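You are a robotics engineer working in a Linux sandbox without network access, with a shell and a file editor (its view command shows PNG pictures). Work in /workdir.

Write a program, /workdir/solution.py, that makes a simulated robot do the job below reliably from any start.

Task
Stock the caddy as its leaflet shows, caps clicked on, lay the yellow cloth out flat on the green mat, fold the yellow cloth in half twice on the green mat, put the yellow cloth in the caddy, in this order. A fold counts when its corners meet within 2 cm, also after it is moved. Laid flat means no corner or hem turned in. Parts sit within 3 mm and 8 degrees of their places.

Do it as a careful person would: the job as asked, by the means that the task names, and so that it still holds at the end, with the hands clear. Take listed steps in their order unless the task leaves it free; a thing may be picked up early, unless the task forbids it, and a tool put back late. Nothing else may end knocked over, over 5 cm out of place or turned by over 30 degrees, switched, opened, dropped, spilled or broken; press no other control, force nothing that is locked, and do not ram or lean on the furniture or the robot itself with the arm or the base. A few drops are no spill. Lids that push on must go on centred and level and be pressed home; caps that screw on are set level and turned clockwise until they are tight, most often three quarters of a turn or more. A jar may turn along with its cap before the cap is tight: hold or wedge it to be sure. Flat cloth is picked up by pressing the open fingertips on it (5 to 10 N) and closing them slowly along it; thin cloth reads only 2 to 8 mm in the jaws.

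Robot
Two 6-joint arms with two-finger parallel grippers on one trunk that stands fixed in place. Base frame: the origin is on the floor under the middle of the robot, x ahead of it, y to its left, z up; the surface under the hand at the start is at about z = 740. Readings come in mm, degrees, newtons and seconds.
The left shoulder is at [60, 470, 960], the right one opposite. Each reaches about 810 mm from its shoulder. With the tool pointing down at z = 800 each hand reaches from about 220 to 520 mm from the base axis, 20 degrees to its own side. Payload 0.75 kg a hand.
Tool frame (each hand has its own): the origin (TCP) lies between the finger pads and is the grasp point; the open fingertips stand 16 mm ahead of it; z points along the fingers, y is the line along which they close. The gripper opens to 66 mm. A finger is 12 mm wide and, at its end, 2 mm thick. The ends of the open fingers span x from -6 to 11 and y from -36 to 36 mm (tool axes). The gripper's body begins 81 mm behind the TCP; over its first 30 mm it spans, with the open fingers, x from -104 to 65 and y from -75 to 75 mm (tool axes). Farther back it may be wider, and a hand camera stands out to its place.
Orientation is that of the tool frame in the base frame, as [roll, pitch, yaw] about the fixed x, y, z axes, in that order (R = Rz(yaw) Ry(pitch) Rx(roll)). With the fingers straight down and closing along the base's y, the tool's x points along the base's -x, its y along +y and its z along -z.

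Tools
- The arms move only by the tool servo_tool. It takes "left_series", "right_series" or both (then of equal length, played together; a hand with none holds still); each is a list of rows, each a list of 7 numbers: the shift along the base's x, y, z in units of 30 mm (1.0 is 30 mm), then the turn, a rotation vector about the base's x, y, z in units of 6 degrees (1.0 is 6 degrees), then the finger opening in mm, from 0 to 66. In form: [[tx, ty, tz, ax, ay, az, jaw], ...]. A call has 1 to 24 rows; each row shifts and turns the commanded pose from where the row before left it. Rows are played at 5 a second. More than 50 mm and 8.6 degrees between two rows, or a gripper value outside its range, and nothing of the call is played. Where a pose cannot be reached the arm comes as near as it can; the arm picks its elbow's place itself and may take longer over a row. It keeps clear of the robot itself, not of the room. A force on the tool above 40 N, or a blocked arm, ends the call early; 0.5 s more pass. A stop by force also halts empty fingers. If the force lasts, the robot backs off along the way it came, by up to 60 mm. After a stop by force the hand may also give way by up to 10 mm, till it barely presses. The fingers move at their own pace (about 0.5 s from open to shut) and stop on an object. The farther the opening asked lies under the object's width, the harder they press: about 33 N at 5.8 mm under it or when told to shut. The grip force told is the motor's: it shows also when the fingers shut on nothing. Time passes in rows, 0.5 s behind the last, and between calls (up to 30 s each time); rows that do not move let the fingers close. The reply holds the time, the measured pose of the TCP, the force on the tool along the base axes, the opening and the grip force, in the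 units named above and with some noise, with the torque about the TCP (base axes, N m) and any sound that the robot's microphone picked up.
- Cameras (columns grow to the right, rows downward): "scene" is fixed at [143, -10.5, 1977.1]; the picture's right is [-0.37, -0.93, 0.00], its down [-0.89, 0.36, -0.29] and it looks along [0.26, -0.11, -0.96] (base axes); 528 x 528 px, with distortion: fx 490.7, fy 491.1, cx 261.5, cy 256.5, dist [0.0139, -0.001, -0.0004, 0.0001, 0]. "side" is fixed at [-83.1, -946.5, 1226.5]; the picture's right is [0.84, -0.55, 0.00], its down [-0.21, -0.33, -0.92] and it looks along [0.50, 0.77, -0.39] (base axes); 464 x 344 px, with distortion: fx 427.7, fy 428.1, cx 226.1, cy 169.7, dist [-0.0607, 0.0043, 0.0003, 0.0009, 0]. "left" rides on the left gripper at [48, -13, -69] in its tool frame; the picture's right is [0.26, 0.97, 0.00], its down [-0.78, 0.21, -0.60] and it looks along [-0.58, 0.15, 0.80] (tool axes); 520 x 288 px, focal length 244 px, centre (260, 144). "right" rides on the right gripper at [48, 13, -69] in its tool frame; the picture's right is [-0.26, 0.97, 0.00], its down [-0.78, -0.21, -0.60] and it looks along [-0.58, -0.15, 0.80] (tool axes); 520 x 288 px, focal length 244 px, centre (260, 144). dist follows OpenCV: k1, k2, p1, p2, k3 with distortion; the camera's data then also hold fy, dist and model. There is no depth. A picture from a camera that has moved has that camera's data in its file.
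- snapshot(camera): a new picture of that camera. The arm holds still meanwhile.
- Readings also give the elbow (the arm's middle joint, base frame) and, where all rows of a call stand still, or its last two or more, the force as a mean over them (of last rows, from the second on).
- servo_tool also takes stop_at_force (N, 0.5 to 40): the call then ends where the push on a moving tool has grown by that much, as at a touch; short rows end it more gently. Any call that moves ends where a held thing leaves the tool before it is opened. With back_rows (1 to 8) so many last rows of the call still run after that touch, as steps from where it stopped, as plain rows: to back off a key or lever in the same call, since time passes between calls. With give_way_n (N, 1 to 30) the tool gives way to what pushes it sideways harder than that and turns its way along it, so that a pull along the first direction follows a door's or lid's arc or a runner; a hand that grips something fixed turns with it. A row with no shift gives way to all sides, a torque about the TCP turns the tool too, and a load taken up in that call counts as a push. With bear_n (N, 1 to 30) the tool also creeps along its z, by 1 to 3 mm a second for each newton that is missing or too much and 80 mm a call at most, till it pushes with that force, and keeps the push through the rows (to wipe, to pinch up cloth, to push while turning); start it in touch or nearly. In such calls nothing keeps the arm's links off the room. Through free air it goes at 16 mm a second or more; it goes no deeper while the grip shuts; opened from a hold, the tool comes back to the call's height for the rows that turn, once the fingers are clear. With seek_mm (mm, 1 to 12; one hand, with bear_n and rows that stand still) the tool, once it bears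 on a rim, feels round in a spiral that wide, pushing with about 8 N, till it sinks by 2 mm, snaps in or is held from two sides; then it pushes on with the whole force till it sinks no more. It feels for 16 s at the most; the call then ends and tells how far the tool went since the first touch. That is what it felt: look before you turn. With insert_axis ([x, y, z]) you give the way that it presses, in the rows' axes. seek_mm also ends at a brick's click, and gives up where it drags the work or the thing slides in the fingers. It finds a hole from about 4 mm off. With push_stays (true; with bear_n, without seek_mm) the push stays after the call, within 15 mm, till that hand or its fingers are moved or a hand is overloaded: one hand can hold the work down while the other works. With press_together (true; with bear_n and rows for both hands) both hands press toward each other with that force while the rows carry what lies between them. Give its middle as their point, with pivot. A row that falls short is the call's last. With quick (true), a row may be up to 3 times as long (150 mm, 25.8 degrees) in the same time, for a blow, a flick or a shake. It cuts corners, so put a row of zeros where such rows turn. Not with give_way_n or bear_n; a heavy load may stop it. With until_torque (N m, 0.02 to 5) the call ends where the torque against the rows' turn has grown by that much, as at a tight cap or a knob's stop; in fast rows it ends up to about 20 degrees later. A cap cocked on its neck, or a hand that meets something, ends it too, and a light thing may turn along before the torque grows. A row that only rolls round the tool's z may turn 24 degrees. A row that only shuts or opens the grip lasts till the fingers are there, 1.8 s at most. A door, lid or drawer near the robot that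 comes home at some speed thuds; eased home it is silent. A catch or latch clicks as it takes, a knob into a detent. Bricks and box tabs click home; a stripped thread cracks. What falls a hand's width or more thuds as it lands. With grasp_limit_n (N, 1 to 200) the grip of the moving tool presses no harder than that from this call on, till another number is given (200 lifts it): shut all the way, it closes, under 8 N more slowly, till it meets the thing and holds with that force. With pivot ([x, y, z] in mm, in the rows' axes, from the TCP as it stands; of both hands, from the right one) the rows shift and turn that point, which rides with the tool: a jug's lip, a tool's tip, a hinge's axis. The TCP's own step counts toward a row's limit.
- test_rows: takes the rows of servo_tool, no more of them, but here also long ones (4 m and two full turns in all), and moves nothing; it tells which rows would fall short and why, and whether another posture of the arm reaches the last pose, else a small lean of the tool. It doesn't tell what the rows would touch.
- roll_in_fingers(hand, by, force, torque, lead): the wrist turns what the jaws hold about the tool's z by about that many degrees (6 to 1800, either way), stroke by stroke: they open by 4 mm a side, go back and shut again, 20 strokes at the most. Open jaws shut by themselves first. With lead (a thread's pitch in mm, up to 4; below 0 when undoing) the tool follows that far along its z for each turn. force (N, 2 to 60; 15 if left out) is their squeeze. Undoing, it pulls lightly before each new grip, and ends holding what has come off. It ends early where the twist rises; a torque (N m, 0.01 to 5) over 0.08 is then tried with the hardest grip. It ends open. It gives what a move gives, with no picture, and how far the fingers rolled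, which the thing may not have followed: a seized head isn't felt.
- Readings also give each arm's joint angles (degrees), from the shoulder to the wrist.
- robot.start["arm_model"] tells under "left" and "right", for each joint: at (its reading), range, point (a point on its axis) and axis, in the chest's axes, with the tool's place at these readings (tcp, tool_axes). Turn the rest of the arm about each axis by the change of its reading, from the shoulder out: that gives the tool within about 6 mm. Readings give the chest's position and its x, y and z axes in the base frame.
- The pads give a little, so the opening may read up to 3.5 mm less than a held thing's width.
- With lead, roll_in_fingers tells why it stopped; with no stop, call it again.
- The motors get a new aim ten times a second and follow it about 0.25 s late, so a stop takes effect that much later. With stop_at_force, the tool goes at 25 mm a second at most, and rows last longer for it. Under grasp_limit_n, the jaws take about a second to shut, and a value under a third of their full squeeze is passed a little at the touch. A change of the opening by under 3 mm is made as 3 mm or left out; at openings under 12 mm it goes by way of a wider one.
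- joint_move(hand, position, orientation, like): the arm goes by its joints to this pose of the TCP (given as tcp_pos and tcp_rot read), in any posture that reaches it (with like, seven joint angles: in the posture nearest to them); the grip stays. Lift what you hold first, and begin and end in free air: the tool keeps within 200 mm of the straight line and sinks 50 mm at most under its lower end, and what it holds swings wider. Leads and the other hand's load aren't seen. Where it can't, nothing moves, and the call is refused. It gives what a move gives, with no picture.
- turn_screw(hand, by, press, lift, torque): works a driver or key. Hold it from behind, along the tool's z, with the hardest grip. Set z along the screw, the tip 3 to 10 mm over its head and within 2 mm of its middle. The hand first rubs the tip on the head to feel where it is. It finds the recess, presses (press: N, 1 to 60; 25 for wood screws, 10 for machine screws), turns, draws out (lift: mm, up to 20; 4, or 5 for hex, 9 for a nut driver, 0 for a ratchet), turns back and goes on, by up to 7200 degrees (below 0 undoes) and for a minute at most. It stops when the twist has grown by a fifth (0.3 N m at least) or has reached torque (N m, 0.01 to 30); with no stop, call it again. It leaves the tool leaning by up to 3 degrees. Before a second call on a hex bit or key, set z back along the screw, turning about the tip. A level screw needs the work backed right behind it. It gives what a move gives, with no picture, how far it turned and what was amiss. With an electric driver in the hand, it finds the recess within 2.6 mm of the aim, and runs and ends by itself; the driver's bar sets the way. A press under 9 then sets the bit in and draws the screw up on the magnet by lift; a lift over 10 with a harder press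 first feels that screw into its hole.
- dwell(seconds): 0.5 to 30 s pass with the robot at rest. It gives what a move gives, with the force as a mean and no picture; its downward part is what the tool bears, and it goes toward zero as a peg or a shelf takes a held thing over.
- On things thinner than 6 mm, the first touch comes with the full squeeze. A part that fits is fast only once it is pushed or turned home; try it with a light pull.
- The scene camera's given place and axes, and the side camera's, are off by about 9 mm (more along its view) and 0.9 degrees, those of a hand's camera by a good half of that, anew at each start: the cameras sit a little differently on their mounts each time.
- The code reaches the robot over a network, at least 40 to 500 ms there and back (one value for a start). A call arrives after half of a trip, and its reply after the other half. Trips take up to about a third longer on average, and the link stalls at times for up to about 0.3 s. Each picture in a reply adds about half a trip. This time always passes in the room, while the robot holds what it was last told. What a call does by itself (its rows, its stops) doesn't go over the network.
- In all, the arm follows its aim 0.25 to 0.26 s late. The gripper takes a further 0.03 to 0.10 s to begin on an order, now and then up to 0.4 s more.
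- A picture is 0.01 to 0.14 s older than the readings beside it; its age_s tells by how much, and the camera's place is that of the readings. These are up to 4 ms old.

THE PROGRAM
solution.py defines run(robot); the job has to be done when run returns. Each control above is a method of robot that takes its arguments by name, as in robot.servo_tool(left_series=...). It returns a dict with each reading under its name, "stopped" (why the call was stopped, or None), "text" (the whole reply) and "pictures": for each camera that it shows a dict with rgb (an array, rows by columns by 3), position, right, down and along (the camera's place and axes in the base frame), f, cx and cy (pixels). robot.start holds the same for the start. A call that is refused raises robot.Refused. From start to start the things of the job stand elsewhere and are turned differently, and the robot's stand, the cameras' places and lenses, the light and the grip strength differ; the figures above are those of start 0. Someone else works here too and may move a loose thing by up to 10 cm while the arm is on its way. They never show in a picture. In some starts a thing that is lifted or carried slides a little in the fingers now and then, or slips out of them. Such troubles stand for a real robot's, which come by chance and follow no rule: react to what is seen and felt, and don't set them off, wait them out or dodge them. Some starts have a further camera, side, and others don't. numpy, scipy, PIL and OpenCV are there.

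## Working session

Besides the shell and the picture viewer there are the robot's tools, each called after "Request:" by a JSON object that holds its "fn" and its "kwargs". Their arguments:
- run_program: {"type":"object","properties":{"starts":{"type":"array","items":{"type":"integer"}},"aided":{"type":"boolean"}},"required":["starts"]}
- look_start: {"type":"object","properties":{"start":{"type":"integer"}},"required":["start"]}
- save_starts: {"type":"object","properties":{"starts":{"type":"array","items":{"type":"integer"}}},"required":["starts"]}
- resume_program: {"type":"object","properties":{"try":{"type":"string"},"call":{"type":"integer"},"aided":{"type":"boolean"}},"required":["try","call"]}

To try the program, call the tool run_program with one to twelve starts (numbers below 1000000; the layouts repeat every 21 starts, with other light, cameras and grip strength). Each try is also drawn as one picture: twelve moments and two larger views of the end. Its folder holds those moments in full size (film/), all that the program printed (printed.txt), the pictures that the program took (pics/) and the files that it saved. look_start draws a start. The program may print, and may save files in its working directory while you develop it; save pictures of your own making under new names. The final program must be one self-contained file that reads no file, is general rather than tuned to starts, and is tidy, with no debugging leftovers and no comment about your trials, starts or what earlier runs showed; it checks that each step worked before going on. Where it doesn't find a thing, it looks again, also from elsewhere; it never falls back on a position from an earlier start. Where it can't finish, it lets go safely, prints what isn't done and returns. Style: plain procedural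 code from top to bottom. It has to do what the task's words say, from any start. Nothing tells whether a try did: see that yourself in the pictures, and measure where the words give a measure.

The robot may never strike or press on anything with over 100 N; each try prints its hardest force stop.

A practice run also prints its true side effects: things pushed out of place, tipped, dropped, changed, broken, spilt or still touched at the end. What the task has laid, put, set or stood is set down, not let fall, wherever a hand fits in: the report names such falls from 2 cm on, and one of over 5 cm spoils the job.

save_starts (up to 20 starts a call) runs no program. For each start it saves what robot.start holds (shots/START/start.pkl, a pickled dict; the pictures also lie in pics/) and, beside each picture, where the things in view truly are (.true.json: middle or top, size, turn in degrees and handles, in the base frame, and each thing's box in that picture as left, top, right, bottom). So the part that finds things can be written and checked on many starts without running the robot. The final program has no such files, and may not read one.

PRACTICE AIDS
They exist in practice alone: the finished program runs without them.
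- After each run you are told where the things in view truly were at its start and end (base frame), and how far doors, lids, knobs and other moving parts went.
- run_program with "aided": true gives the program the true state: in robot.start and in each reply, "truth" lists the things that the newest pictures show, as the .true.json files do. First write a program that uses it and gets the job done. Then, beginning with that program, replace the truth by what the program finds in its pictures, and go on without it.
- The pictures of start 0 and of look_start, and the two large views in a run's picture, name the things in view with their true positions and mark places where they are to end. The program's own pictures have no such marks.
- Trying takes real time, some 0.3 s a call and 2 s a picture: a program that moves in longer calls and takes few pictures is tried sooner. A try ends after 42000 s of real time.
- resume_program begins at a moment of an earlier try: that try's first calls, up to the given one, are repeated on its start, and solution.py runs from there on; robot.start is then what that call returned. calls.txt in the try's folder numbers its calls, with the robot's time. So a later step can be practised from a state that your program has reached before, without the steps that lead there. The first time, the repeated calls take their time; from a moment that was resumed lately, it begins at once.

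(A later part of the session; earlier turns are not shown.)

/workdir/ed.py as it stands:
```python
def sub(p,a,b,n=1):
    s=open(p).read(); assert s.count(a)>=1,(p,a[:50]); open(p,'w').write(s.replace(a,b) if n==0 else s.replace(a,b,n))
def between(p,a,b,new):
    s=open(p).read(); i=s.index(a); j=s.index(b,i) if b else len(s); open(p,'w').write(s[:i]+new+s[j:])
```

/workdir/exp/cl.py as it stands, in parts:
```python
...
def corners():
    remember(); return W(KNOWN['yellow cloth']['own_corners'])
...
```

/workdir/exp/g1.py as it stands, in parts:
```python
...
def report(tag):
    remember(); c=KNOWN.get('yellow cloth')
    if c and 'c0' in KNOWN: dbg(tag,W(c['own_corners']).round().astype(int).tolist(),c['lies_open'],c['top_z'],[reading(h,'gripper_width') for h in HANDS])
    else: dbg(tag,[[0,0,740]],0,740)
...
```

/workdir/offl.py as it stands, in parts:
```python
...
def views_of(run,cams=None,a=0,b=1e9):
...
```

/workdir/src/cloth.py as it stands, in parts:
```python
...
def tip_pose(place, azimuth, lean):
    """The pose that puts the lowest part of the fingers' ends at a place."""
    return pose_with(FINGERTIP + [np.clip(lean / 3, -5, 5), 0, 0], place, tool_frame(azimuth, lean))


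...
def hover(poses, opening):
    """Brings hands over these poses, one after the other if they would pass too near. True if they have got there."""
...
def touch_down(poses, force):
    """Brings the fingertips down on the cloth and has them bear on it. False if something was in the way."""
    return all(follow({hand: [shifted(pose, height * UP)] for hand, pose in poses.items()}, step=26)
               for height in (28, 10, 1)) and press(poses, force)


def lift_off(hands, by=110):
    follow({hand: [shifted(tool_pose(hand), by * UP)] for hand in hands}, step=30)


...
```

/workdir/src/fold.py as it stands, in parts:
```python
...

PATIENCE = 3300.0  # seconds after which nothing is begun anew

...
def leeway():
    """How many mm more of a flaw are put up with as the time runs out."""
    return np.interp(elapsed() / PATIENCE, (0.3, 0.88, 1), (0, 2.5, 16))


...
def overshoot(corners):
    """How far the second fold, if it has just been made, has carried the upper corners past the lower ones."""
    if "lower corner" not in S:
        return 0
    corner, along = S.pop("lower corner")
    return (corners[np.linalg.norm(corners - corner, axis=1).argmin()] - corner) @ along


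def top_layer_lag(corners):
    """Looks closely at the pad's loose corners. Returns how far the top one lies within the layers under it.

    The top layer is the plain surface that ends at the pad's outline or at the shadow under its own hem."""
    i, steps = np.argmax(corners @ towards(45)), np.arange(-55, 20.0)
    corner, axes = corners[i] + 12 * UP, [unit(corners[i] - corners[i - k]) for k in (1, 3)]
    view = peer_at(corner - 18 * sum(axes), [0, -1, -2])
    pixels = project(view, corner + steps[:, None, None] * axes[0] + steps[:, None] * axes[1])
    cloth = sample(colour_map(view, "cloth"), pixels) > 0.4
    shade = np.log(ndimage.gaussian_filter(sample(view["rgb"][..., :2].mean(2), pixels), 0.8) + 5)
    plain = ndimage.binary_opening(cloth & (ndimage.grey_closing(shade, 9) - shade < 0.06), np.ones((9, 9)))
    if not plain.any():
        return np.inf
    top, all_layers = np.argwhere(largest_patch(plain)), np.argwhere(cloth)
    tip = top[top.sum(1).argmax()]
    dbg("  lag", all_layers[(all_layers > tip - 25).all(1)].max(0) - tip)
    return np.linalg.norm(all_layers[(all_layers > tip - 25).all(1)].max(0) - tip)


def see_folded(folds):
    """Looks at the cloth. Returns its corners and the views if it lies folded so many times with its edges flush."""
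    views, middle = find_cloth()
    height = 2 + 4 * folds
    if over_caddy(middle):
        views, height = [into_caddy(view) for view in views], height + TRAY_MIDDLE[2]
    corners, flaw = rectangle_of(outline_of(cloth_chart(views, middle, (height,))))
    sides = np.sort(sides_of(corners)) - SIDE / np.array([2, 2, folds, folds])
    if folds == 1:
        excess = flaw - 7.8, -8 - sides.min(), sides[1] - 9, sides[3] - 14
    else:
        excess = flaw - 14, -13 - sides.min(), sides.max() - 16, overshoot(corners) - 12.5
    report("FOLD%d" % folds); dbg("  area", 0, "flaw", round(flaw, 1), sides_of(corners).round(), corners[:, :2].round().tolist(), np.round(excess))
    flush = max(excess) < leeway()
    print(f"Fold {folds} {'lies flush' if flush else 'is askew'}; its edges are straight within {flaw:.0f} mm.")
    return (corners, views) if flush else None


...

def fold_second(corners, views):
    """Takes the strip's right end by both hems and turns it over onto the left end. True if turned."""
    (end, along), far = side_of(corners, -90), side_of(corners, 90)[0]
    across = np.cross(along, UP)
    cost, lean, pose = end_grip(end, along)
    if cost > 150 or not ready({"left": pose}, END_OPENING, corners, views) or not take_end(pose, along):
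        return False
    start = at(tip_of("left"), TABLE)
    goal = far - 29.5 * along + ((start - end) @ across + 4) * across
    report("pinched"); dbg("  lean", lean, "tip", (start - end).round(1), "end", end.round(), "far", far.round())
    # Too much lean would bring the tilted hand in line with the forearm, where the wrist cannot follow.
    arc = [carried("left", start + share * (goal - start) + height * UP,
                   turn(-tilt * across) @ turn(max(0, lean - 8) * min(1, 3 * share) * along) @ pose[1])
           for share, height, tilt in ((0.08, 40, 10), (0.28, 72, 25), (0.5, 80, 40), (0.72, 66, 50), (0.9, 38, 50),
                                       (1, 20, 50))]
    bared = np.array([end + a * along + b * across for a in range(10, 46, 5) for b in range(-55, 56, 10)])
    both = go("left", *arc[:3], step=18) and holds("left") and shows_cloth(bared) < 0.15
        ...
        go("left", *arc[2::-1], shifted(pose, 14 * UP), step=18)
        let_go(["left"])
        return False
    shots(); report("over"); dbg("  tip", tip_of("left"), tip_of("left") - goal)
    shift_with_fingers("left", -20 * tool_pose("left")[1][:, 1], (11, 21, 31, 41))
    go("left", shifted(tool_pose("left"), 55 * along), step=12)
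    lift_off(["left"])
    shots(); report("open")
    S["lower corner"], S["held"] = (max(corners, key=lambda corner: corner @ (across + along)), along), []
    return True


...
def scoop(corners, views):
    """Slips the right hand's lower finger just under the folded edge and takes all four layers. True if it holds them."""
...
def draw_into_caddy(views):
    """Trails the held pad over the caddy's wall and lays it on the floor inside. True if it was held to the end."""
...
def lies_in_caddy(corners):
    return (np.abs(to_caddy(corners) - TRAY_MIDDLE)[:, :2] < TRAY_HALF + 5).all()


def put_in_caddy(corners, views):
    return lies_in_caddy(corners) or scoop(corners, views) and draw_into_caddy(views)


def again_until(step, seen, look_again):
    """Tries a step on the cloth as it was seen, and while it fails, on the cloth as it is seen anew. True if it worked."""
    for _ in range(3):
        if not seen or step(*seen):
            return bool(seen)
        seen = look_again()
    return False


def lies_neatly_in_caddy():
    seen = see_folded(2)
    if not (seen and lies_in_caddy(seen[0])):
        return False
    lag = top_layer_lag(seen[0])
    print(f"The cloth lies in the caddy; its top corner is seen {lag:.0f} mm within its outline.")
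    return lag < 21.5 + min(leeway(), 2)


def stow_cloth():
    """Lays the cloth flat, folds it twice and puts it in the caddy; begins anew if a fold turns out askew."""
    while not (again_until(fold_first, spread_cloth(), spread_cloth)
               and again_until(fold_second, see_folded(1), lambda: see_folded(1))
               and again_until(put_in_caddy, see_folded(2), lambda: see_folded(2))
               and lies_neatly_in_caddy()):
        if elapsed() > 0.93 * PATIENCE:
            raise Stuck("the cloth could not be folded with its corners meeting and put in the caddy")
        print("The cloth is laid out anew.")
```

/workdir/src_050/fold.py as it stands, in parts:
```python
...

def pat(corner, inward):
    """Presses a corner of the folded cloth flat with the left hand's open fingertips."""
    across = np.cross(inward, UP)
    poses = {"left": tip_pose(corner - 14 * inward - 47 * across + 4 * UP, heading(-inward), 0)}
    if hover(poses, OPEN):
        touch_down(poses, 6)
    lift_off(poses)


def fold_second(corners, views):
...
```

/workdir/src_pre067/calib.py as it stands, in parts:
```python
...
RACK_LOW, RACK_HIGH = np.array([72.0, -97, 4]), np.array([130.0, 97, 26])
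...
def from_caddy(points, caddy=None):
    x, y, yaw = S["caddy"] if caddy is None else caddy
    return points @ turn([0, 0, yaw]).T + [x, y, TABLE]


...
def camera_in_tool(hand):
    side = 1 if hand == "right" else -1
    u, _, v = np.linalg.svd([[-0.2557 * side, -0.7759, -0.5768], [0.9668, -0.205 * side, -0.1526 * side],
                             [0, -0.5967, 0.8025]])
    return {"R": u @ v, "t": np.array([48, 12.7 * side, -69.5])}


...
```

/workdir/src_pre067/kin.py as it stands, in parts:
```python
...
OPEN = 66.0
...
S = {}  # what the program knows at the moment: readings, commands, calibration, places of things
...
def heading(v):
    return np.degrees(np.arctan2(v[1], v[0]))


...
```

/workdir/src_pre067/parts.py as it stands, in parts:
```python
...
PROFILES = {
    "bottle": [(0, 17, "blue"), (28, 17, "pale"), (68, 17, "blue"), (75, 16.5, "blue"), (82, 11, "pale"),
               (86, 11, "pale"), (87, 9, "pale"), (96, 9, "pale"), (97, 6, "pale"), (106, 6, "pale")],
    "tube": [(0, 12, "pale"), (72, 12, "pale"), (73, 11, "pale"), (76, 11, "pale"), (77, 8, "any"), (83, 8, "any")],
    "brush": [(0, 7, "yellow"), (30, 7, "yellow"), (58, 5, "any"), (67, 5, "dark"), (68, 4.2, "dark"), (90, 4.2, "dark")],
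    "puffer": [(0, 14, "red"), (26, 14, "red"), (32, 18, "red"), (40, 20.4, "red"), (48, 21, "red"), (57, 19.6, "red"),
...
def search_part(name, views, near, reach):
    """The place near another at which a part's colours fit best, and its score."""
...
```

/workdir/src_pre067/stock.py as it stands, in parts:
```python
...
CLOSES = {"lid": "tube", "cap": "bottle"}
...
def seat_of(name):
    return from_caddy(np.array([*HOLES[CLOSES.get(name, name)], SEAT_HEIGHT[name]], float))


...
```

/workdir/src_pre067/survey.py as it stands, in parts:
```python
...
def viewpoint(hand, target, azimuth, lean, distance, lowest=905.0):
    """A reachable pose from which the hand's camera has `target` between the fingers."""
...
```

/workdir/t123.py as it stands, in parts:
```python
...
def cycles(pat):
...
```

```bash
cd /workdir && cat > t126.py <<'E'
from t123 import *
for pat in ('050','053','054','062','068'):
    A=[]
    for c in cycles('runs/'+pat+'*'):
        if 'FOLD2' in c and 'open' in c and abs(c['FOLD2']-c['FOLD2'][0]).max()<40:
            A.append([c[t]-c[t][0] if t in c else np.full((4,3),np.nan) for t in ('open','FOLD2','caddy')]+[c['FOLD1']-[0,0,c['FOLD1'][:,2].min()],c['flat']-[0,0,741]])
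            print(pat,c['run'][9:].ljust(3),'flat z',A[-1][4][:,2],'f1 z',A[-1][3][:,2],'open z',A[-1][0][1:,2],'y',A[-1][0][1:,1],'FOLD2 z',A[-1][1][1:,2],'y',A[-1][1][1:,1])
    M=np.nanmean(A,0); print(pat,len(A),'MEAN open',M[0][1:].round(1).tolist(),'FOLD2',M[1][1:].round(1).tolist(),'caddy',M[2][1:].round(1).tolist())
E
python3 t126.py; grep -n "PINCH_OPENING =\|^SHUT\|grasp_limit" src_053/cloth.py src_053/fold.py src_062/cloth.py src/cloth.py src/fold.py; diff <(sed -n '/^def pinch/,/^def slide/p' src_053/cloth.py) <(sed -n '/^def pinch/,/^def slide/p' src/cloth.py)
```

```text
050 1   flat z [1. 2. 0. 0.] f1 z [0. 3. 4. 0.] open z [2. 2. 8.] y [ 9. 25. 20.] FOLD2 z [1. 2. 7.] y [ 9. 24. 20.]
050 10  flat z [11. 21.  3.  0.] f1 z [ 0. 26.  5.  0.] open z [1. 0. 5.] y [ 2. 11.  8.] FOLD2 z [1. 0. 5.] y [ 2. 11. 11.]
050 11  flat z [0. 0. 0. 4.] f1 z [0. 1. 1. 0.] open z [2. 6. 9.] y [ 4. 21. 15.] FOLD2 z [2. 6. 9.] y [ 4. 21. 16.]
050 15  flat z [0. 0. 0. 0.] f1 z [0. 2. 3. 0.] open z [ 2.  3. 12.] y [ 1. 25. 15.] FOLD2 z [ 2.  2. 12.] y [ 1. 24. 16.]
050 17  flat z [ 0. 10.  0.  0.] f1 z [ 0. 10.  2.  6.] open z [10. 18.  6.] y [-2. 27. -2.] FOLD2 z [5. 5. 5.] y [ 2. 30. -1.]
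050 19  flat z [12.  0. 18.  0.] f1 z [ 0.  2. 17.  6.] open z [1. 0. 9.] y [ 2. 20.  9.] FOLD2 z [1. 0. 7.] y [ 2. 21. 11.]
050 2   flat z [0. 0. 0. 0.] f1 z [0. 1. 8. 7.] open z [1. 7. 6.] y [-8. 14.  5.] FOLD2 z [1. 7. 6.] y [-6. 16.  7.]
050 3   flat z [12.  0.  8.  0.] f1 z [ 0.  8. 13. 10.] open z [10.  8.  8.] y [0. 5. 3.] FOLD2 z [6. 6. 4.] y [1. 5. 5.]
050 5   flat z [8. 0. 0. 4.] f1 z [0. 3. 1. 0.] open z [ 2.  6. 11.] y [-30.  12.   7.] FOLD2 z [1. 5. 5.] y [-30.  12.   7.]
050 6   flat z [0. 8. 1. 0.] f1 z [ 1. 10.  3.  0.] open z [ 2.  7. 10.] y [-1. 18. 13.] FOLD2 z [2. 2. 7.] y [-1. 18. 15.]
050 7   flat z [0. 0. 0. 0.] f1 z [1. 2. 1. 0.] open z [ 1. 11. 13.] y [ 1. 11. 10.] FOLD2 z [ 1. 10. 10.] y [ 0. 11. 10.]
050 9   flat z [1. 0. 0. 0.] f1 z [0. 1. 1. 0.] open z [ 1. 12. 18.] y [-4. 15.  9.] FOLD2 z [1. 3. 5.] y [-4. 15. 10.]
050 12 MEAN open [[-0.9, -2.2, 2.9], [-2.7, 17.0, 6.7], [-3.7, 9.3, 9.6]] FOLD2 [[-0.6, -1.7, 2.0], [-2.2, 17.3, 4.0], [-3.3, 10.6, 6.8]] caddy [[-1.0, -0.2, 2.8], [-2.0, 7.2, 6.3], [-0.7, -3.5, 7.8]]
053 43  flat z [ 0.  6. 10.  4.] f1 z [ 3.  4. 14.  0.] open z [ 2. -2. -2.] y [ 2. -3.  6.] FOLD2 z [ 2. -1. -2.] y [ 2. -4.  8.]
053 46  flat z [0. 4. 3. 5.] f1 z [0. 2. 4. 1.] open z [ 1.  1. 12.] y [ 2. 13.  5.] FOLD2 z [ 1.  2. 10.] y [ 2. 13.  5.]
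053 47  flat z [ 0. 10.  6.  0.] f1 z [ 0. 11.  4.  3.] open z [4. 5. 4.] y [ 1.  4. -4.] FOLD2 z [2. 3. 4.] y [ 1.  4. -4.]
053 48  flat z [0. 0. 9. 0.] f1 z [ 0.  2. 11.  1.] open z [2. 1. 9.] y [1. 6. 3.] FOLD2 z [1. 0. 5.] y [1. 6. 3.]
053 49  flat z [8. 0. 0. 0.] f1 z [0. 0. 1. 0.] open z [ 0.  8. 14.] y [-4.  6. -6.] FOLD2 z [ 0.  7. 11.] y [-3.  8. -1.]
053 50  flat z [0. 0. 0. 0.] f1 z [0. 1. 1. 0.] open z [ 1. 13. 10.] y [-2.  4.  4.] FOLD2 z [ 1. 13.  8.] y [-2.  4.  3.]
053 54  flat z [ 0.  0. 12.  0.] f1 z [ 0.  1. 13.  4.] open z [ 1.  4. 20.] y [ 3. 10.  4.] FOLD2 z [1. 1. 4.] y [ 4. 14.  5.]
053 56  flat z [2. 1. 2. 0.] f1 z [2. 3. 3. 0.] open z [-1.  0.  9.] y [7. 7. 0.] FOLD2 z [1. 1. 3.] y [8. 8. 2.]
053 57  flat z [0. 0. 0. 1.] f1 z [7. 4. 1. 0.] open z [-1. 10.  9.] y [16. 23. 15.] FOLD2 z [-1.  7.  7.] y [16. 25. 19.]
053 58  flat z [3. 7. 0. 1.] f1 z [ 0. 11.  2.  0.] open z [10. 12. 20.] y [ 1. 16.  4.] FOLD2 z [ 7.  7. 17.] y [ 0. 16.  4.]
053 61  flat z [ 0. 17.  0.  1.] f1 z [ 0. 23.  2.  0.] open z [ 8.  3. 13.] y [-5. 23.  2.] FOLD2 z [7. 2. 7.] y [-4. 23.  3.]
053 61  flat z [0. 0. 0. 0.] f1 z [10.  7.  1.  0.] open z [-4. 18. 12.] y [11. 19. 13.] FOLD2 z [-2.  9.  7.] y [13. 23. 15.]
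053 12 MEAN open [[4.8, 2.8, 1.9], [-0.5, 10.7, 6.1], [0.2, 3.8, 10.8]] FOLD2 [[4.4, 3.2, 1.7], [0.5, 11.7, 4.2], [-1.5, 5.2, 6.8]] caddy [[4.3, 4.9, 1.7], [1.5, 6.0, 5.6], [1.7, -2.1, 7.7]]
054 42  flat z [4. 9. 0. 0.] f1 z [0. 8. 2. 0.] open z [3. 7. 8.] y [11. 21. 16.] FOLD2 z [3. 7. 8.] y [11. 21. 16.]
054 65  flat z [6. 9. 0. 8.] f1 z [ 0. 12.  7.  3.] open z [ 1.  4. 14.] y [12.  5. 15.] FOLD2 z [ 1.  4. 14.] y [12.  5. 15.]
054 69  flat z [0. 8. 0. 0.] f1 z [ 4. 14.  0.  4.] open z [3. 4. 3.] y [-7. 16.  4.] FOLD2 z [3. 4. 3.] y [-7. 16.  4.]
054 79  flat z [ 1.  9.  1. 11.] f1 z [ 0. 12.  2.  0.] open z [11. 17. 10.] y [-12.  17.  -7.] FOLD2 z [11. 17. 10.] y [-12.  17.  -7.]
054 80  flat z [0. 0. 0. 0.] f1 z [1. 1. 1. 0.] open z [ 0. 16. 11.] y [-3. 11. -2.] FOLD2 z [ 0. 16. 11.] y [-3. 11. -2.]
054 83  flat z [0. 0. 0. 0.] f1 z [3. 1. 0. 0.] open z [-2.  1.  3.] y [12. 25. 23.] FOLD2 z [-2.  1.  3.] y [12. 25. 23.]
054 6 MEAN open [[4.5, 2.2, 2.7], [-5.2, 15.8, 8.2], [-1.5, 8.2, 8.2]] FOLD2 [[4.5, 2.2, 2.7], [-5.2, 15.8, 8.2], [-1.5, 8.2, 8.2]] caddy [[3.0, 1.0, 4.0], [-3.8, 8.8, 6.3], [2.0, -3.5, 8.7]]
062 101 flat z [0. 7. 0. 6.] f1 z [ 0. 10.  2.  0.] open z [ 9. 14. 19.] y [-5. 15.  8.] FOLD2 z [ 9. 14. 19.] y [-5. 15.  8.]
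062 102 flat z [0. 6. 5. 1.] f1 z [0. 5. 6. 0.] open z [0. 5. 7.] y [-15.   0. -34.] FOLD2 z [0. 5. 7.] y [-15.   0. -34.]
062 84  flat z [0. 0. 3. 0.] f1 z [11.  6.  4.  0.] open z [-1.  3.  5.] y [-1. 16. -1.] FOLD2 z [-1.  3.  5.] y [-1. 16. -1.]
062 85  flat z [ 1.  0.  0. 10.] f1 z [0. 1. 4. 0.] open z [ 1.  3. 13.] y [-1.  5. -4.] FOLD2 z [ 1.  3. 13.] y [-1.  5. -4.]
062 87  flat z [0. 5. 1. 2.] f1 z [2. 4. 2. 0.] open z [2. 2. 5.] y [ 4. 10.  7.] FOLD2 z [2. 2. 5.] y [ 4. 10.  7.]
062 89  flat z [ 7. 10.  0.  2.] f1 z [ 0. 13.  2.  0.] open z [ 7. 12. 13.] y [0. 5. 2.] FOLD2 z [ 7. 12. 13.] y [0. 5. 2.]
062 93  flat z [4. 8. 1. 0.] f1 z [ 0. 11.  5.  0.] open z [ 4. 14. 23.] y [-3.  6. -1.] FOLD2 z [ 4. 14. 23.] y [-3.  6. -1.]
062 95  flat z [0. 0. 2. 0.] f1 z [0. 2. 4. 2.] open z [2. 3. 5.] y [ 2. 22. 13.] FOLD2 z [2. 3. 5.] y [ 2. 22. 13.]
062 96  flat z [0. 0. 0. 0.] f1 z [0. 3. 1. 0.] open z [2. 5. 6.] y [-3. 12.  5.] FOLD2 z [2. 5. 6.] y [-3. 12.  5.]
062 97  flat z [0. 8. 6. 1.] f1 z [ 0. 10.  7.  0.] open z [ 8.  6. 13.] y [-5.  6.  0.] FOLD2 z [ 8.  6. 13.] y [-5.  6.  0.]
062 98  flat z [ 5. 11.  0.  0.] f1 z [ 0. 16.  2.  0.] open z [ 6. 16. 25.] y [12. 19.  5.] FOLD2 z [ 6. 16. 25.] y [12. 19.  5.]
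062 11 MEAN open [[4.6, -1.4, 3.6], [3.3, 10.5, 7.5], [-0.2, 0.0, 12.2]] FOLD2 [[4.6, -1.4, 3.6], [3.3, 10.5, 7.5], [-0.2, 0.0, 12.2]] caddy [[1.5, -0.7, 3.7], [1.2, 4.5, 6.6], [-0.5, -5.8, 9.2]]
068 115 flat z [2. 8. 4. 0.] f1 z [ 0.  9. 10.  7.] open z [1. 4. 3.] y [-2. 17.  2.] FOLD2 z [1. 4. 3.] y [-2. 17.  2.]
068 116 flat z [0. 7. 0. 7.] f1 z [2. 8. 2. 0.] open z [ 6.  9. 21.] y [ -2.   1. -11.] FOLD2 z [ 6.  9. 21.] y [ -2.   1. -11.]
068 117 flat z [1. 5. 0. 0.] f1 z [0. 6. 1. 0.] open z [ 4. 10.  8.] y [-1. 10.  0.] FOLD2 z [ 4. 10.  8.] y [-1. 10.  0.]
068 117 flat z [0. 2. 0. 0.] f1 z [1. 2. 0. 2.] open z [ 1. 21.  5.] y [-12. -12. -33.] FOLD2 z [ 1. 21.  5.] y [-12. -12. -33.]
068 118 flat z [0. 0. 0. 8.] f1 z [3. 4. 1. 0.] open z [ 1.  6. 18.] y [ -3.   7. -10.] FOLD2 z [ 1.  6. 18.] y [ -3.   7. -10.]
068 119 flat z [0. 0. 0. 2.] f1 z [2. 4. 3. 0.] open z [ 1. 10. 11.] y [ -3.   9. -11.] FOLD2 z [ 1. 10. 11.] y [ -3.   9. -11.]
068 119 flat z [0. 0. 0. 4.] f1 z [4. 4. 2. 0.] open z [ 0. 18. 16.] y [-6.  6. -7.] FOLD2 z [ 0. 18. 16.] y [-6.  6. -7.]
068 119 flat z [3. 0. 0. 0.] f1 z [0. 0. 2. 1.] open z [ 0. 10. 11.] y [  5.   1. -22.] FOLD2 z [ 0. 10. 11.] y [  5.   1. -22.]
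068 120 flat z [0. 7. 3. 0.] f1 z [ 1. 12.  3.  0.] open z [ 0.  4. 14.] y [-4.  5. -6.] FOLD2 z [ 0.  4. 14.] y [-4.  5. -6.]
068 120 flat z [0. 0. 0. 0.] f1 z [0. 1. 1. 0.] open z [ 2.  6. 21.] y [ 0.  8. -6.] FOLD2 z [ 2.  6. 21.] y [ 0.  8. -6.]
068 121 flat z [5. 0. 0. 0.] f1 z [0. 2. 2. 2.] open z [2. 6. 6.] y [ 4.  7. -4.] FOLD2 z [2. 6. 6.] y [ 4.  7. -4.]
068 122 flat z [9. 0. 0. 0.] f1 z [0. 5. 1. 0.] open z [ 2. 14. 26.] y [ 6. 10. -4.] FOLD2 z [ 2. 14. 26.] y [ 6. 10. -4.]
068 122 flat z [7. 7. 9. 0.] f1 z [ 0. 11. 14.  6.] open z [ 1.  3. 12.] y [4. 1. 2.] FOLD2 z [ 1.  3. 12.] y [4. 1. 2.]
068 123 flat z [1. 0. 0. 0.] f1 z [0. 0. 1. 0.] open z [0. 7. 7.] y [-2.  3. -6.] FOLD2 z [0. 7. 7.] y [-2.  3. -6.]
068 123 flat z [ 0.  3.  0. 10.] f1 z [0. 2. 5. 3.] open z [ 3. 28. 21.] y [ -6.  -8. -27.] FOLD2 z [ 3. 28. 21.] y [ -6.  -8. -27.]
068 124 flat z [0. 0. 7. 0.] f1 z [3. 1. 7. 0.] open z [0. 2. 8.] y [-9. 21.  2.] FOLD2 z [0. 2. 8.] y [-9. 21.  2.]
068 124 flat z [0. 0. 0. 0.] f1 z [0. 1. 1. 0.] open z [ 2. 12. 10.] y [ 0.  9. -1.] FOLD2 z [ 2. 12. 10.] y [ 0.  9. -1.]
068 125 flat z [0. 0. 1. 4.] f1 z [0. 0. 5. 0.] open z [1. 2. 5.] y [-2.  8.  2.] FOLD2 z [1. 2. 5.] y [-2.  8.  2.]
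068 125 flat z [ 0.  2. 10.  7.] f1 z [ 4.  5. 12.  0.] open z [ 1.  2. 13.] y [-3.  7. -9.] FOLD2 z [ 1.  2. 13.] y [-3.  7. -9.]
068 126 flat z [3. 0. 0. 0.] f1 z [ 0.  2. 12. 14.] open z [ 2. 16. 13.] y [-4.  3. -1.] FOLD2 z [ 2. 16. 13.] y [-4.  3. -1.]
068 20 MEAN open [[3.6, -2.0, 1.5], [1.0, 5.6, 9.5], [-1.2, -7.5, 12.4]] FOLD2 [[3.6, -2.0, 1.5], [1.0, 5.6, 9.5], [-1.2, -7.5, 12.4]] caddy [[1.8, 0.6, 1.9], [0.5, 3.3, 8.8], [-0.7, -10.3, 13.1]]
src_053/cloth.py:161:PINCH_OPENING = 50.0
src_053/cloth.py:162:SHUT = 1.0  # the opening asked for on cloth: a harder squeeze would crease it
src_053/cloth.py:215:    send({hand: np.array([[*(-0.004 * UP), 0, 0, 0, jaw] for jaw in jaws]) for hand in hands}, grasp_limit_n=12)
src_053/fold.py:324:        shift_with_fingers("left", 20 * along - UP, np.arange(SHUT, END_OPENING - 3, 4)[::-1], grasp_limit_n=200)
src_062/cloth.py:167:PINCH_OPENING = 50.0
src_062/cloth.py:168:SHUT = 1.0  # the opening asked for on cloth: a harder squeeze would crease it
src_062/cloth.py:240:    send({hand: np.array([[*(-0.004 * UP), 0, 0, 0, jaw] for jaw in jaws]) for hand in hands}, grasp_limit_n=12)
src/cloth.py:175:PINCH_OPENING = 46.0
src/cloth.py:176:SHUT = 1.0  # the opening asked for on cloth: a harder squeeze would crease it
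src/cloth.py:261:    send({hand: np.array([[*(-0.004 * UP), 0, 0, 0, jaw] for jaw in jaws]) for hand in hands}, grasp_limit_n=12)
src/fold.py:417:        shift_with_fingers("left", 20 * along - UP, np.arange(SHUT, END_OPENING - 3, 4)[::-1], grasp_limit_n=200)
```

```bash
cd /workdir && cp -r src src_068 && cat ed.py && cat src/motion.py
```

```text
def sub(p,a,b,n=1):
    s=open(p).read(); assert s.count(a)>=1,(p,a[:50]); open(p,'w').write(s.replace(a,b) if n==0 else s.replace(a,b,n))
def between(p,a,b,new):
    s=open(p).read(); i=s.index(a); j=s.index(b,i) if b else len(s); open(p,'w').write(s[:i]+new+s[j:])
# ---------------------------------------------------------------- moving the arms

PLAY = np.array([0.05, 0.55, 0.45, 0.15, 0.15, 0.0])  # how far each joint trails its command through friction
STIFFNESS = np.array([5.0, 5, 4, 2.5, 2, 2.5])  # N m for each degree that a joint is held back


class Stuck(Exception):
    """The step at hand cannot be carried on."""


def call(tool, **arguments):
    try:
        reply = getattr(S["robot"], tool)(**arguments)
    except S["robot"].Refused as refusal:
        raise Stuck(f"{tool} was refused: {refusal}")
    if "time" in reply:
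        S["reading"] = reply
    return reply


def reading(hand, name):
    return S["reading"][f"{hand}_{name}"]


def read_joints(hand):
    mirror = 1 if hand == "right" else -1
    return np.delete(reading(hand, "joint angles"), 2) * np.array([mirror, 1, 1, mirror, 1, mirror])


def tool_pose(hand):
    """Where the tool truly is: the readings with the calibration applied."""
    q, model = read_joints(hand), S["model"][hand]
    p, R = chain(hand, q + model[:6])[2]
    return p + model[6:9] + reading(hand, "tcp_pos") - chain(hand, q)[2][0], R


def true_joints(hand):
    return joints_at(hand, tool_pose(hand), read_joints(hand))


def joints_at(hand, pose, near=None):
    return joints_for(hand, (pose[0] - S["model"][hand][6:9], pose[1]), near)


def wrist_span(hand, pose):
    return np.linalg.norm(pose[0] - HAND_LENGTH * pose[1][:, 2] - SHOULDER[hand] - S["model"][hand][6:9])


def reachable(hand, pose):
    return within_limits(hand, joints_at(hand, pose))


def command_for(hand, q):
    """The pose to ask for so that the joints stand at q, against their friction and the push that is wanted."""
    axes, points, (tcp, _) = chain(hand, q)
    give = np.cross(axes, tcp - points) @ S["push"][hand] / 1000 / STIFFNESS
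    return chain(hand, q - S["model"][hand][:6] + PLAY * S["play"][hand] + give)[2]


def rows_for(hand, joints, push=None):
    """Rows that lead a hand from where it is through these joint angles, building up a push (N) on the way."""
    q, rows = true_joints(hand), []
    last = command_for(hand, q)
    pushes = np.linspace(S["push"][hand], np.zeros(3) if push is None else push, len(joints) + 1)[1:]
    for goal, S["push"][hand] in zip(joints, pushes):
        S["play"][hand] = np.clip(S["play"][hand] + (goal - q) / 0.15, -1, 1)
        q, pose = goal, command_for(hand, goal)
        rows.append(np.r_[(pose[0] - last[0]) / 30, turn_vector(pose[1] @ last[1].T) / 6, S["jaw"][hand]])
        last = pose
    return np.array(rows)


def send(rows, **options):
    """Plays rows for one hand or both. True if all of them ran."""
    count = len(next(iter(rows.values())))
    split = {hand: [] for hand in rows}
    for i in range(count):
        parts = max(int(max(np.linalg.norm(r[i, :3]) * 30 / 49, np.linalg.norm(r[i, 3:6]) * 6 / 8.4)) + 1
                    for r in rows.values())
        for hand, r in rows.items():
            split[hand] += [[float(v) for v in (*(r[i, :6] / parts), r[i, 6])]] * parts
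    for first in range(0, len(next(iter(split.values()))), 24):
        series = {hand + "_series": r[first:first + 24] for hand, r in split.items()}
        reply = call("servo_tool", **series, **options)
        S["sounds"] += " ".join(str(value) for key, value in reply.items() if "sound" in key or "heard" in key)
        if reply["stopped"] or any("out of reach" in key for key in reply):
            dbg("STOP", reply["stopped"], [(k, v) for k, v in reply.items() if "out of reach" in k])
            for hand in rows:
                S["play"][hand], S["push"][hand] = np.zeros(6), np.zeros(3)
            return False
    return True


def steps_between(a, b, step):
    turned = np.linalg.norm(turn_vector(b[1] @ a[1].T))
    return int(max(np.linalg.norm(b[0] - a[0]) / step, turned / min(7.0, step / 3))) + 1


def follow(paths, step=38.0, jaws=None, rest=0, push=None, **options):
    """Moves hands in straight lines through their lists of poses, in time with each other, then rests for some rows."""
    S["jaw"].update(jaws or {})
    last = {hand: tool_pose(hand) for hand in paths}
    joints = {hand: [true_joints(hand)] for hand in paths}
    for goals in zip(*paths.values()):
        goals = dict(zip(paths, goals))
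        count = max(steps_between(last[hand], goals[hand], step) for hand in paths)
        for hand in paths:
            for k in range(1, count + 1):
                joints[hand].append(joints_at(hand, blend(last[hand], goals[hand], k / count), joints[hand][-1]))
        last = goals
    return send({hand: rows_for(hand, q[1:] + q[-1:] * rest, push) for hand, q in joints.items()}, **options)


def go(hand, *poses, jaw=None, **options):
    return follow({hand: poses}, jaws=None if jaw is None else {hand: jaw}, **options)


def sweep(goals):
    """Moves hands by their joints, straight from where these stand to where they must. True if all rows ran."""
    ends = {hand: (true_joints(hand), joints_at(hand, pose)) for hand, pose in goals.items()}
    count = 1
    for hand, (a, b) in ends.items():
        way = [chain(hand, a + (b - a) * s)[2] for s in np.linspace(0, 1, 7)]
        count = max(count, int(6 * max(max(np.linalg.norm(v[0] - u[0]) / 44,
                                           np.linalg.norm(turn_vector(v[1] @ u[1].T)) / 7.8)
                                       for u, v in zip(way, way[1:]))) + 1)
    shares = np.arange(1, count + 1)[:, None] / count
    return send({hand: rows_for(hand, a + (b - a) * shares) for hand, (a, b) in ends.items()})


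def swing(goals, jaw=None):
    """Moves hands through free air by their joints, which also unwinds the wrists. True if they have got there."""
    def astray(hand):
        return np.abs(true_joints(hand) - joints_at(hand, goals[hand])).max()

    if jaw is not None:
        S["jaw"].update({hand: jaw for hand in goals})
    if goals and not sweep(goals):
        for hand in [*goals, *goals]:
            if astray(hand) > 4:
                sweep({hand: goals[hand]})
    for hand in goals:
        if astray(hand) > 25:
            q = joints_at(hand, goals[hand]) - S["model"][hand][:6]
            p, R = chain(hand, q)[2]
            mirror = 1 if hand == "right" else -1
            like = np.insert(q * np.array([mirror, 1, 1, mirror, 1, mirror]), 2, 0.0)
            try:
                call("joint_move", hand=hand, position=p.tolist(), like=like.tolist(),
                     orientation=Rotation.from_matrix(R).as_euler("xyz", degrees=True).tolist())
            except Stuck:
                return False
    return all(astray(hand) < 8 for hand in goals)


def press(hands, force):
    """Has hands that touch something bear straight down on it with this force, without sliding."""
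    return send({hand: rows_for(hand, [true_joints(hand)] * 3, -force * UP) for hand in hands})


def still(hands, jaws, **options):
    """Rows that only work the fingers, one for each opening in `jaws`."""
    for hand in hands:
        S["jaw"][hand] = jaws[-1]
    return send({hand: np.c_[np.zeros((len(jaws), 6)), jaws] for hand in hands}, **options)


def shifted(pose, by):
    return pose[0] + by, pose[1]


def pose_with(point, place, R):
    """The pose that brings a point given in the tool's frame to a place."""
    return place - R @ point, R
```

```bash
cd /workdir && cat > t127.py <<'E'
# margins of parts_out_of_place in run 068
from offl import *
import glob
for run in sorted(glob.glob('runs/068*')):
    vs,kn=views_of(run,['right'])
    target = from_caddy(np.array([RACK_LOW[0] + 30, 0, 50]))
    p=viewpoint("right", target, S["caddy"][2] + 8, 15, 340, 930); cam=camera_in_tool('right'); t=p[0]+p[1]@cam['t']; R=p[1]@cam['R']
    for v in vs:
        if v['n']>400 and np.linalg.norm(v['t']-t)<25 and (v['R'][:,2]@R[:,2])>0.99:
            print(run[-3:],v['n'],[round(float(search_part(n,[v],seat_of(n),0)[1]),2) for n in PROFILES if n not in CLOSES.values()],[n for n in PROFILES if n not in CLOSES.values()]); last=v
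cv2.imwrite('v/c.png',cv2.resize(last['rgb'].astype(np.uint8),None,fx=2,fy=2)[...,::-1])
E
python3 t127.py
```

```text
115 838 [0.46, 0.56, 0.64, 0.69] ['brush', 'puffer', 'lid', 'cap']
115 840 [0.47, 0.55, 0.64, 0.69] ['brush', 'puffer', 'lid', 'cap']
115 841 [0.46, 0.56, 0.62, 0.69] ['brush', 'puffer', 'lid', 'cap']
115 842 [0.46, 0.56, 0.64, 0.69] ['brush', 'puffer', 'lid', 'cap']
115 843 [0.46, 0.56, 0.63, 0.69] ['brush', 'puffer', 'lid', 'cap']
115 844 [0.47, 0.56, 0.62, 0.69] ['brush', 'puffer', 'lid', 'cap']
116 1034 [0.51, 0.55, 0.67, 0.69] ['brush', 'puffer', 'lid', 'cap']
116 1036 [0.51, 0.51, 0.64, 0.69] ['brush', 'puffer', 'lid', 'cap']
116 1037 [0.51, 0.52, 0.63, 0.69] ['brush', 'puffer', 'lid', 'cap']
116 1038 [0.51, 0.52, 0.65, 0.69] ['brush', 'puffer', 'lid', 'cap']
116 1039 [0.51, 0.52, 0.63, 0.69] ['brush', 'puffer', 'lid', 'cap']
116 1040 [0.51, 0.51, 0.63, 0.69] ['brush', 'puffer', 'lid', 'cap']
117 1088 [0.47, 0.51, 0.59, 0.69] ['brush', 'puffer', 'lid', 'cap']
117 1090 [0.47, 0.51, 0.63, 0.69] ['brush', 'puffer', 'lid', 'cap']
117 1091 [0.46, 0.5, 0.61, 0.69] ['brush', 'puffer', 'lid', 'cap']
117 1092 [0.46, 0.51, 0.65, 0.69] ['brush', 'puffer', 'lid', 'cap']
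117 1093 [0.47, 0.49, 0.64, 0.69] ['brush', 'puffer', 'lid', 'cap']
117 1094 [0.48, 0.48, 0.63, 0.69] ['brush', 'puffer', 'lid', 'cap']
118 586 [0.47, 0.56, 0.64, 0.69] ['brush', 'puffer', 'lid', 'cap']
118 882 [0.48, 0.56, 0.62, 0.69] ['brush', 'puffer', 'lid', 'cap']
118 883 [0.48, 0.56, 0.62, 0.69] ['brush', 'puffer', 'lid', 'cap']
118 884 [0.48, 0.56, 0.63, 0.69] ['brush', 'puffer', 'lid', 'cap']
118 885 [0.48, 0.55, 0.63, 0.69] ['brush', 'puffer', 'lid', 'cap']
118 886 [0.48, 0.54, 0.62, 0.69] ['brush', 'puffer', 'lid', 'cap']
119 509 [0.19, 0.34, 0.21, 0.63] ['brush', 'puffer', 'lid', 'cap']
119 787 [0.19, 0.38, 0.25, 0.62] ['brush', 'puffer', 'lid', 'cap']
119 1080 [0.19, 0.38, 0.29, 0.62] ['brush', 'puffer', 'lid', 'cap']
119 1082 [0.19, 0.4, 0.33, 0.67] ['brush', 'puffer', 'lid', 'cap']
119 1083 [0.19, 0.41, 0.3, 0.66] ['brush', 'puffer', 'lid', 'cap']
119 1084 [0.19, 0.38, 0.33, 0.65] ['brush', 'puffer', 'lid', 'cap']
119 1085 [0.19, 0.41, 0.32, 0.65] ['brush', 'puffer', 'lid', 'cap']
119 1086 [0.19, 0.41, 0.32, 0.66] ['brush', 'puffer', 'lid', 'cap']
120 472 [0.46, 0.56, 0.64, 0.69] ['brush', 'puffer', 'lid', 'cap']
120 864 [0.44, 0.56, 0.66, 0.69] ['brush', 'puffer', 'lid', 'cap']
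120 866 [0.46, 0.56, 0.65, 0.69] ['brush', 'puffer', 'lid', 'cap']
120 867 [0.46, 0.56, 0.64, 0.69] ['brush', 'puffer', 'lid', 'cap']
120 868 [0.46, 0.56, 0.64, 0.69] ['brush', 'puffer', 'lid', 'cap']
120 869 [0.46, 0.56, 0.65, 0.69] ['brush', 'puffer', 'lid', 'cap']
120 870 [0.46, 0.56, 0.64, 0.69] ['brush', 'puffer', 'lid', 'cap']
121 570 [0.39, 0.52, 0.65, 0.69] ['brush', 'puffer', 'lid', 'cap']
121 891 [0.46, 0.54, 0.65, 0.69] ['brush', 'puffer', 'lid', 'cap']
121 892 [0.46, 0.52, 0.67, 0.69] ['brush', 'puffer', 'lid', 'cap']
121 893 [0.46, 0.5, 0.64, 0.69] ['brush', 'puffer', 'lid', 'cap']
121 894 [0.46, 0.51, 0.64, 0.69] ['brush', 'puffer', 'lid', 'cap']
121 895 [0.46, 0.51, 0.65, 0.69] ['brush', 'puffer', 'lid', 'cap']
122 529 [0.46, 0.56, 0.66, 0.7] ['brush', 'puffer', 'lid', 'cap']
122 838 [0.46, 0.56, 0.67, 0.69] ['brush', 'puffer', 'lid', 'cap']
122 840 [0.47, 0.56, 0.66, 0.69] ['brush', 'puffer', 'lid', 'cap']
122 841 [0.47, 0.56, 0.66, 0.69] ['brush', 'puffer', 'lid', 'cap']
122 842 [0.46, 0.56, 0.67, 0.69] ['brush', 'puffer', 'lid', 'cap']
122 843 [0.46, 0.56, 0.65, 0.69] ['brush', 'puffer', 'lid', 'cap']
122 844 [0.47, 0.56, 0.66, 0.69] ['brush', 'puffer', 'lid', 'cap']
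123 760 [0.54, 0.56, 0.65, 0.69] ['brush', 'puffer', 'lid', 'cap']
123 1044 [0.55, 0.56, 0.66, 0.69] ['brush', 'puffer', 'lid', 'cap']
123 1045 [0.55, 0.56, 0.68, 0.69] ['brush', 'puffer', 'lid', 'cap']
123 1046 [0.56, 0.55, 0.67, 0.69] ['brush', 'puffer', 'lid', 'cap']
123 1047 [0.56, 0.56, 0.67, 0.69] ['brush', 'puffer', 'lid', 'cap']
123 1048 [0.56, 0.56, 0.67, 0.69] ['brush', 'puffer', 'lid', 'cap']
124 676 [0.45, 0.56, 0.63, 0.69] ['brush', 'puffer', 'lid', 'cap']
124 678 [0.48, 0.56, 0.66, 0.69] ['brush', 'puffer', 'lid', 'cap']
124 679 [0.49, 0.58, 0.65, 0.69] ['brush', 'puffer', 'lid', 'cap']
124 680 [0.48, 0.58, 0.65, 0.69] ['brush', 'puffer', 'lid', 'cap']
124 681 [0.48, 0.58, 0.65, 0.69] ['brush', 'puffer', 'lid', 'cap']
124 682 [0.47, 0.58, 0.64, 0.69] ['brush', 'puffer', 'lid', 'cap']
125 624 [0.45, 0.49, 0.65, 0.69] ['brush', 'puffer', 'lid', 'cap']
125 887 [0.49, 0.48, 0.62, 0.69] ['brush', 'puffer', 'lid', 'cap']
125 889 [0.48, 0.49, 0.63, 0.69] ['brush', 'puffer', 'lid', 'cap']
125 890 [0.48, 0.51, 0.66, 0.69] ['brush', 'puffer', 'lid', 'cap']
125 891 [0.48, 0.51, 0.66, 0.69] ['brush', 'puffer', 'lid', 'cap']
125 892 [0.48, 0.49, 0.63, 0.69] ['brush', 'puffer', 'lid', 'cap']
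125 893 [0.47, 0.49, 0.64, 0.69] ['brush', 'puffer', 'lid', 'cap']
126 596 [0.49, 0.53, 0.64, 0.69] ['brush', 'puffer', 'lid', 'cap']
126 936 [0.47, 0.53, 0.67, 0.69] ['brush', 'puffer', 'lid', 'cap']
126 937 [0.47, 0.54, 0.66, 0.69] ['brush', 'puffer', 'lid', 'cap']
126 938 [0.47, 0.55, 0.66, 0.69] ['brush', 'puffer', 'lid', 'cap']
126 939 [0.47, 0.54, 0.67, 0.69] ['brush', 'puffer', 'lid', 'cap']
126 940 [0.46, 0.55, 0.66, 0.69] ['brush', 'puffer', 'lid', 'cap']
```

```bash
cd /workdir && cat > e8.py <<'E'
from ed import *
F='src/fold.py'
sub(F,'PATIENCE = 3300.0','PATIENCE = 3800.0')
sub(F,'goal = far - 29.5 * along','goal = far - 26.5 * along')
sub(F,'overshoot(corners) - 12.5','overshoot(corners) - 13.5')
sub(F,'''def top_layer_lag(corners):
    """Looks closely at the pad's loose corners. Returns how far the top one lies within the layers under it.
''','''def top_layer_lag(corners, slope):
    """Looks down a slope at the pad's loose corners. Returns how far the top one shows within the layers under it.
''')
sub(F,'[0, -1, -2])','[0, -1, -slope])')
sub(F,'''def see_folded(folds):''','''def corners_meet(corners, allowance):
    """Checks the pad's loose corners from high up, and then from lower down, where a corner that stands up shows."""
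    for slope, limit in ((2, 20.5 + allowance), (1, 28 + 3 * allowance)):
        lag = top_layer_lag(corners, slope)
        report("LAG%d" % slope)
        print(f"The top corner shows {lag:.0f} mm within the pad's outline; {limit:.0f} mm will do from there.")
        if lag > limit:
            return False
    return True


def see_folded(folds):''')
sub(F,'''def fold_second(corners, views):''','''def pat(corner, inward):
    """Presses the hems beside a corner of the pad together with the left hand's open fingertips."""
    poses = {"left": tip_pose(corner + 14 * inward + 47 * np.cross(UP, -inward) + 4 * UP, heading(inward), 0)}
    if hover(poses, OPEN):
        touch_down(poses, 6)
    lift_off(poses)


def fold_second(corners, views):''')
sub(F,'''(across + along)), along), []
    return True''','''(across + along)), along), []
    pat(S["lower corner"][0], -along)
    return True''')
between(F,'def put_in_caddy(corners, views):','def again_until','''def put_in_caddy(corners, views):
    return lies_in_caddy(corners) or scoop(corners, views) and draw_into_caddy(views)


''')
between(F,'def lies_neatly_in_caddy():','def stow_cloth','''def see_pad():
    """As `see_folded` for the twice folded cloth, whose corners must also meet."""
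    seen = see_folded(2)
    return seen if seen and corners_meet(seen[0], min(leeway(), 2) if lies_in_caddy(seen[0]) else leeway()) else None


def lies_neatly_in_caddy():
    seen = see_pad()
    return bool(seen) and lies_in_caddy(seen[0])


''')
sub(F,'again_until(put_in_caddy, see_folded(2), lambda: see_folded(2))','again_until(put_in_caddy, see_pad(), see_pad)')
E
python3 e8.py && python3 - <<'E'
import numpy as np
UP=np.array([0,0,1.]); along=np.array([0,1.,0]); inward=-along
print('across',np.cross(along,UP),'new offset',14*inward+47*np.cross(UP,-inward),'old',-14*along-47*np.cross(along,UP))
E
sed -n '/^def pat/,/^def fold_second/p;/^def see_pad/,$p' src/fold.py
```

```text
across [1. 0. 0.] new offset [-47. -14.   0.] old [-47. -14.  -0.]
def pat(corner, inward):
    """Presses the hems beside a corner of the pad together with the left hand's open fingertips."""
    poses = {"left": tip_pose(corner + 14 * inward + 47 * np.cross(UP, -inward) + 4 * UP, heading(inward), 0)}
    if hover(poses, OPEN):
        touch_down(poses, 6)
    lift_off(poses)


def fold_second(corners, views):
def see_pad():
    """As `see_folded` for the twice folded cloth, whose corners must also meet."""
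    seen = see_folded(2)
    return seen if seen and corners_meet(seen[0], min(leeway(), 2) if lies_in_caddy(seen[0]) else leeway()) else None


def lies_neatly_in_caddy():
    seen = see_pad()
    return bool(seen) and lies_in_caddy(seen[0])


def stow_cloth():
    """Lays the cloth flat, folds it twice and puts it in the caddy; begins anew if a fold turns out askew."""
    while not (again_until(fold_first, spread_cloth(), spread_cloth)
               and again_until(fold_second, see_folded(1), lambda: see_folded(1))
               and again_until(put_in_caddy, see_pad(), see_pad)
               and lies_neatly_in_caddy()):
        if elapsed() > 0.93 * PATIENCE:
            raise Stuck("the cloth could not be folded with its corners meeting and put in the caddy")
        print("The cloth is laid out anew.")
```

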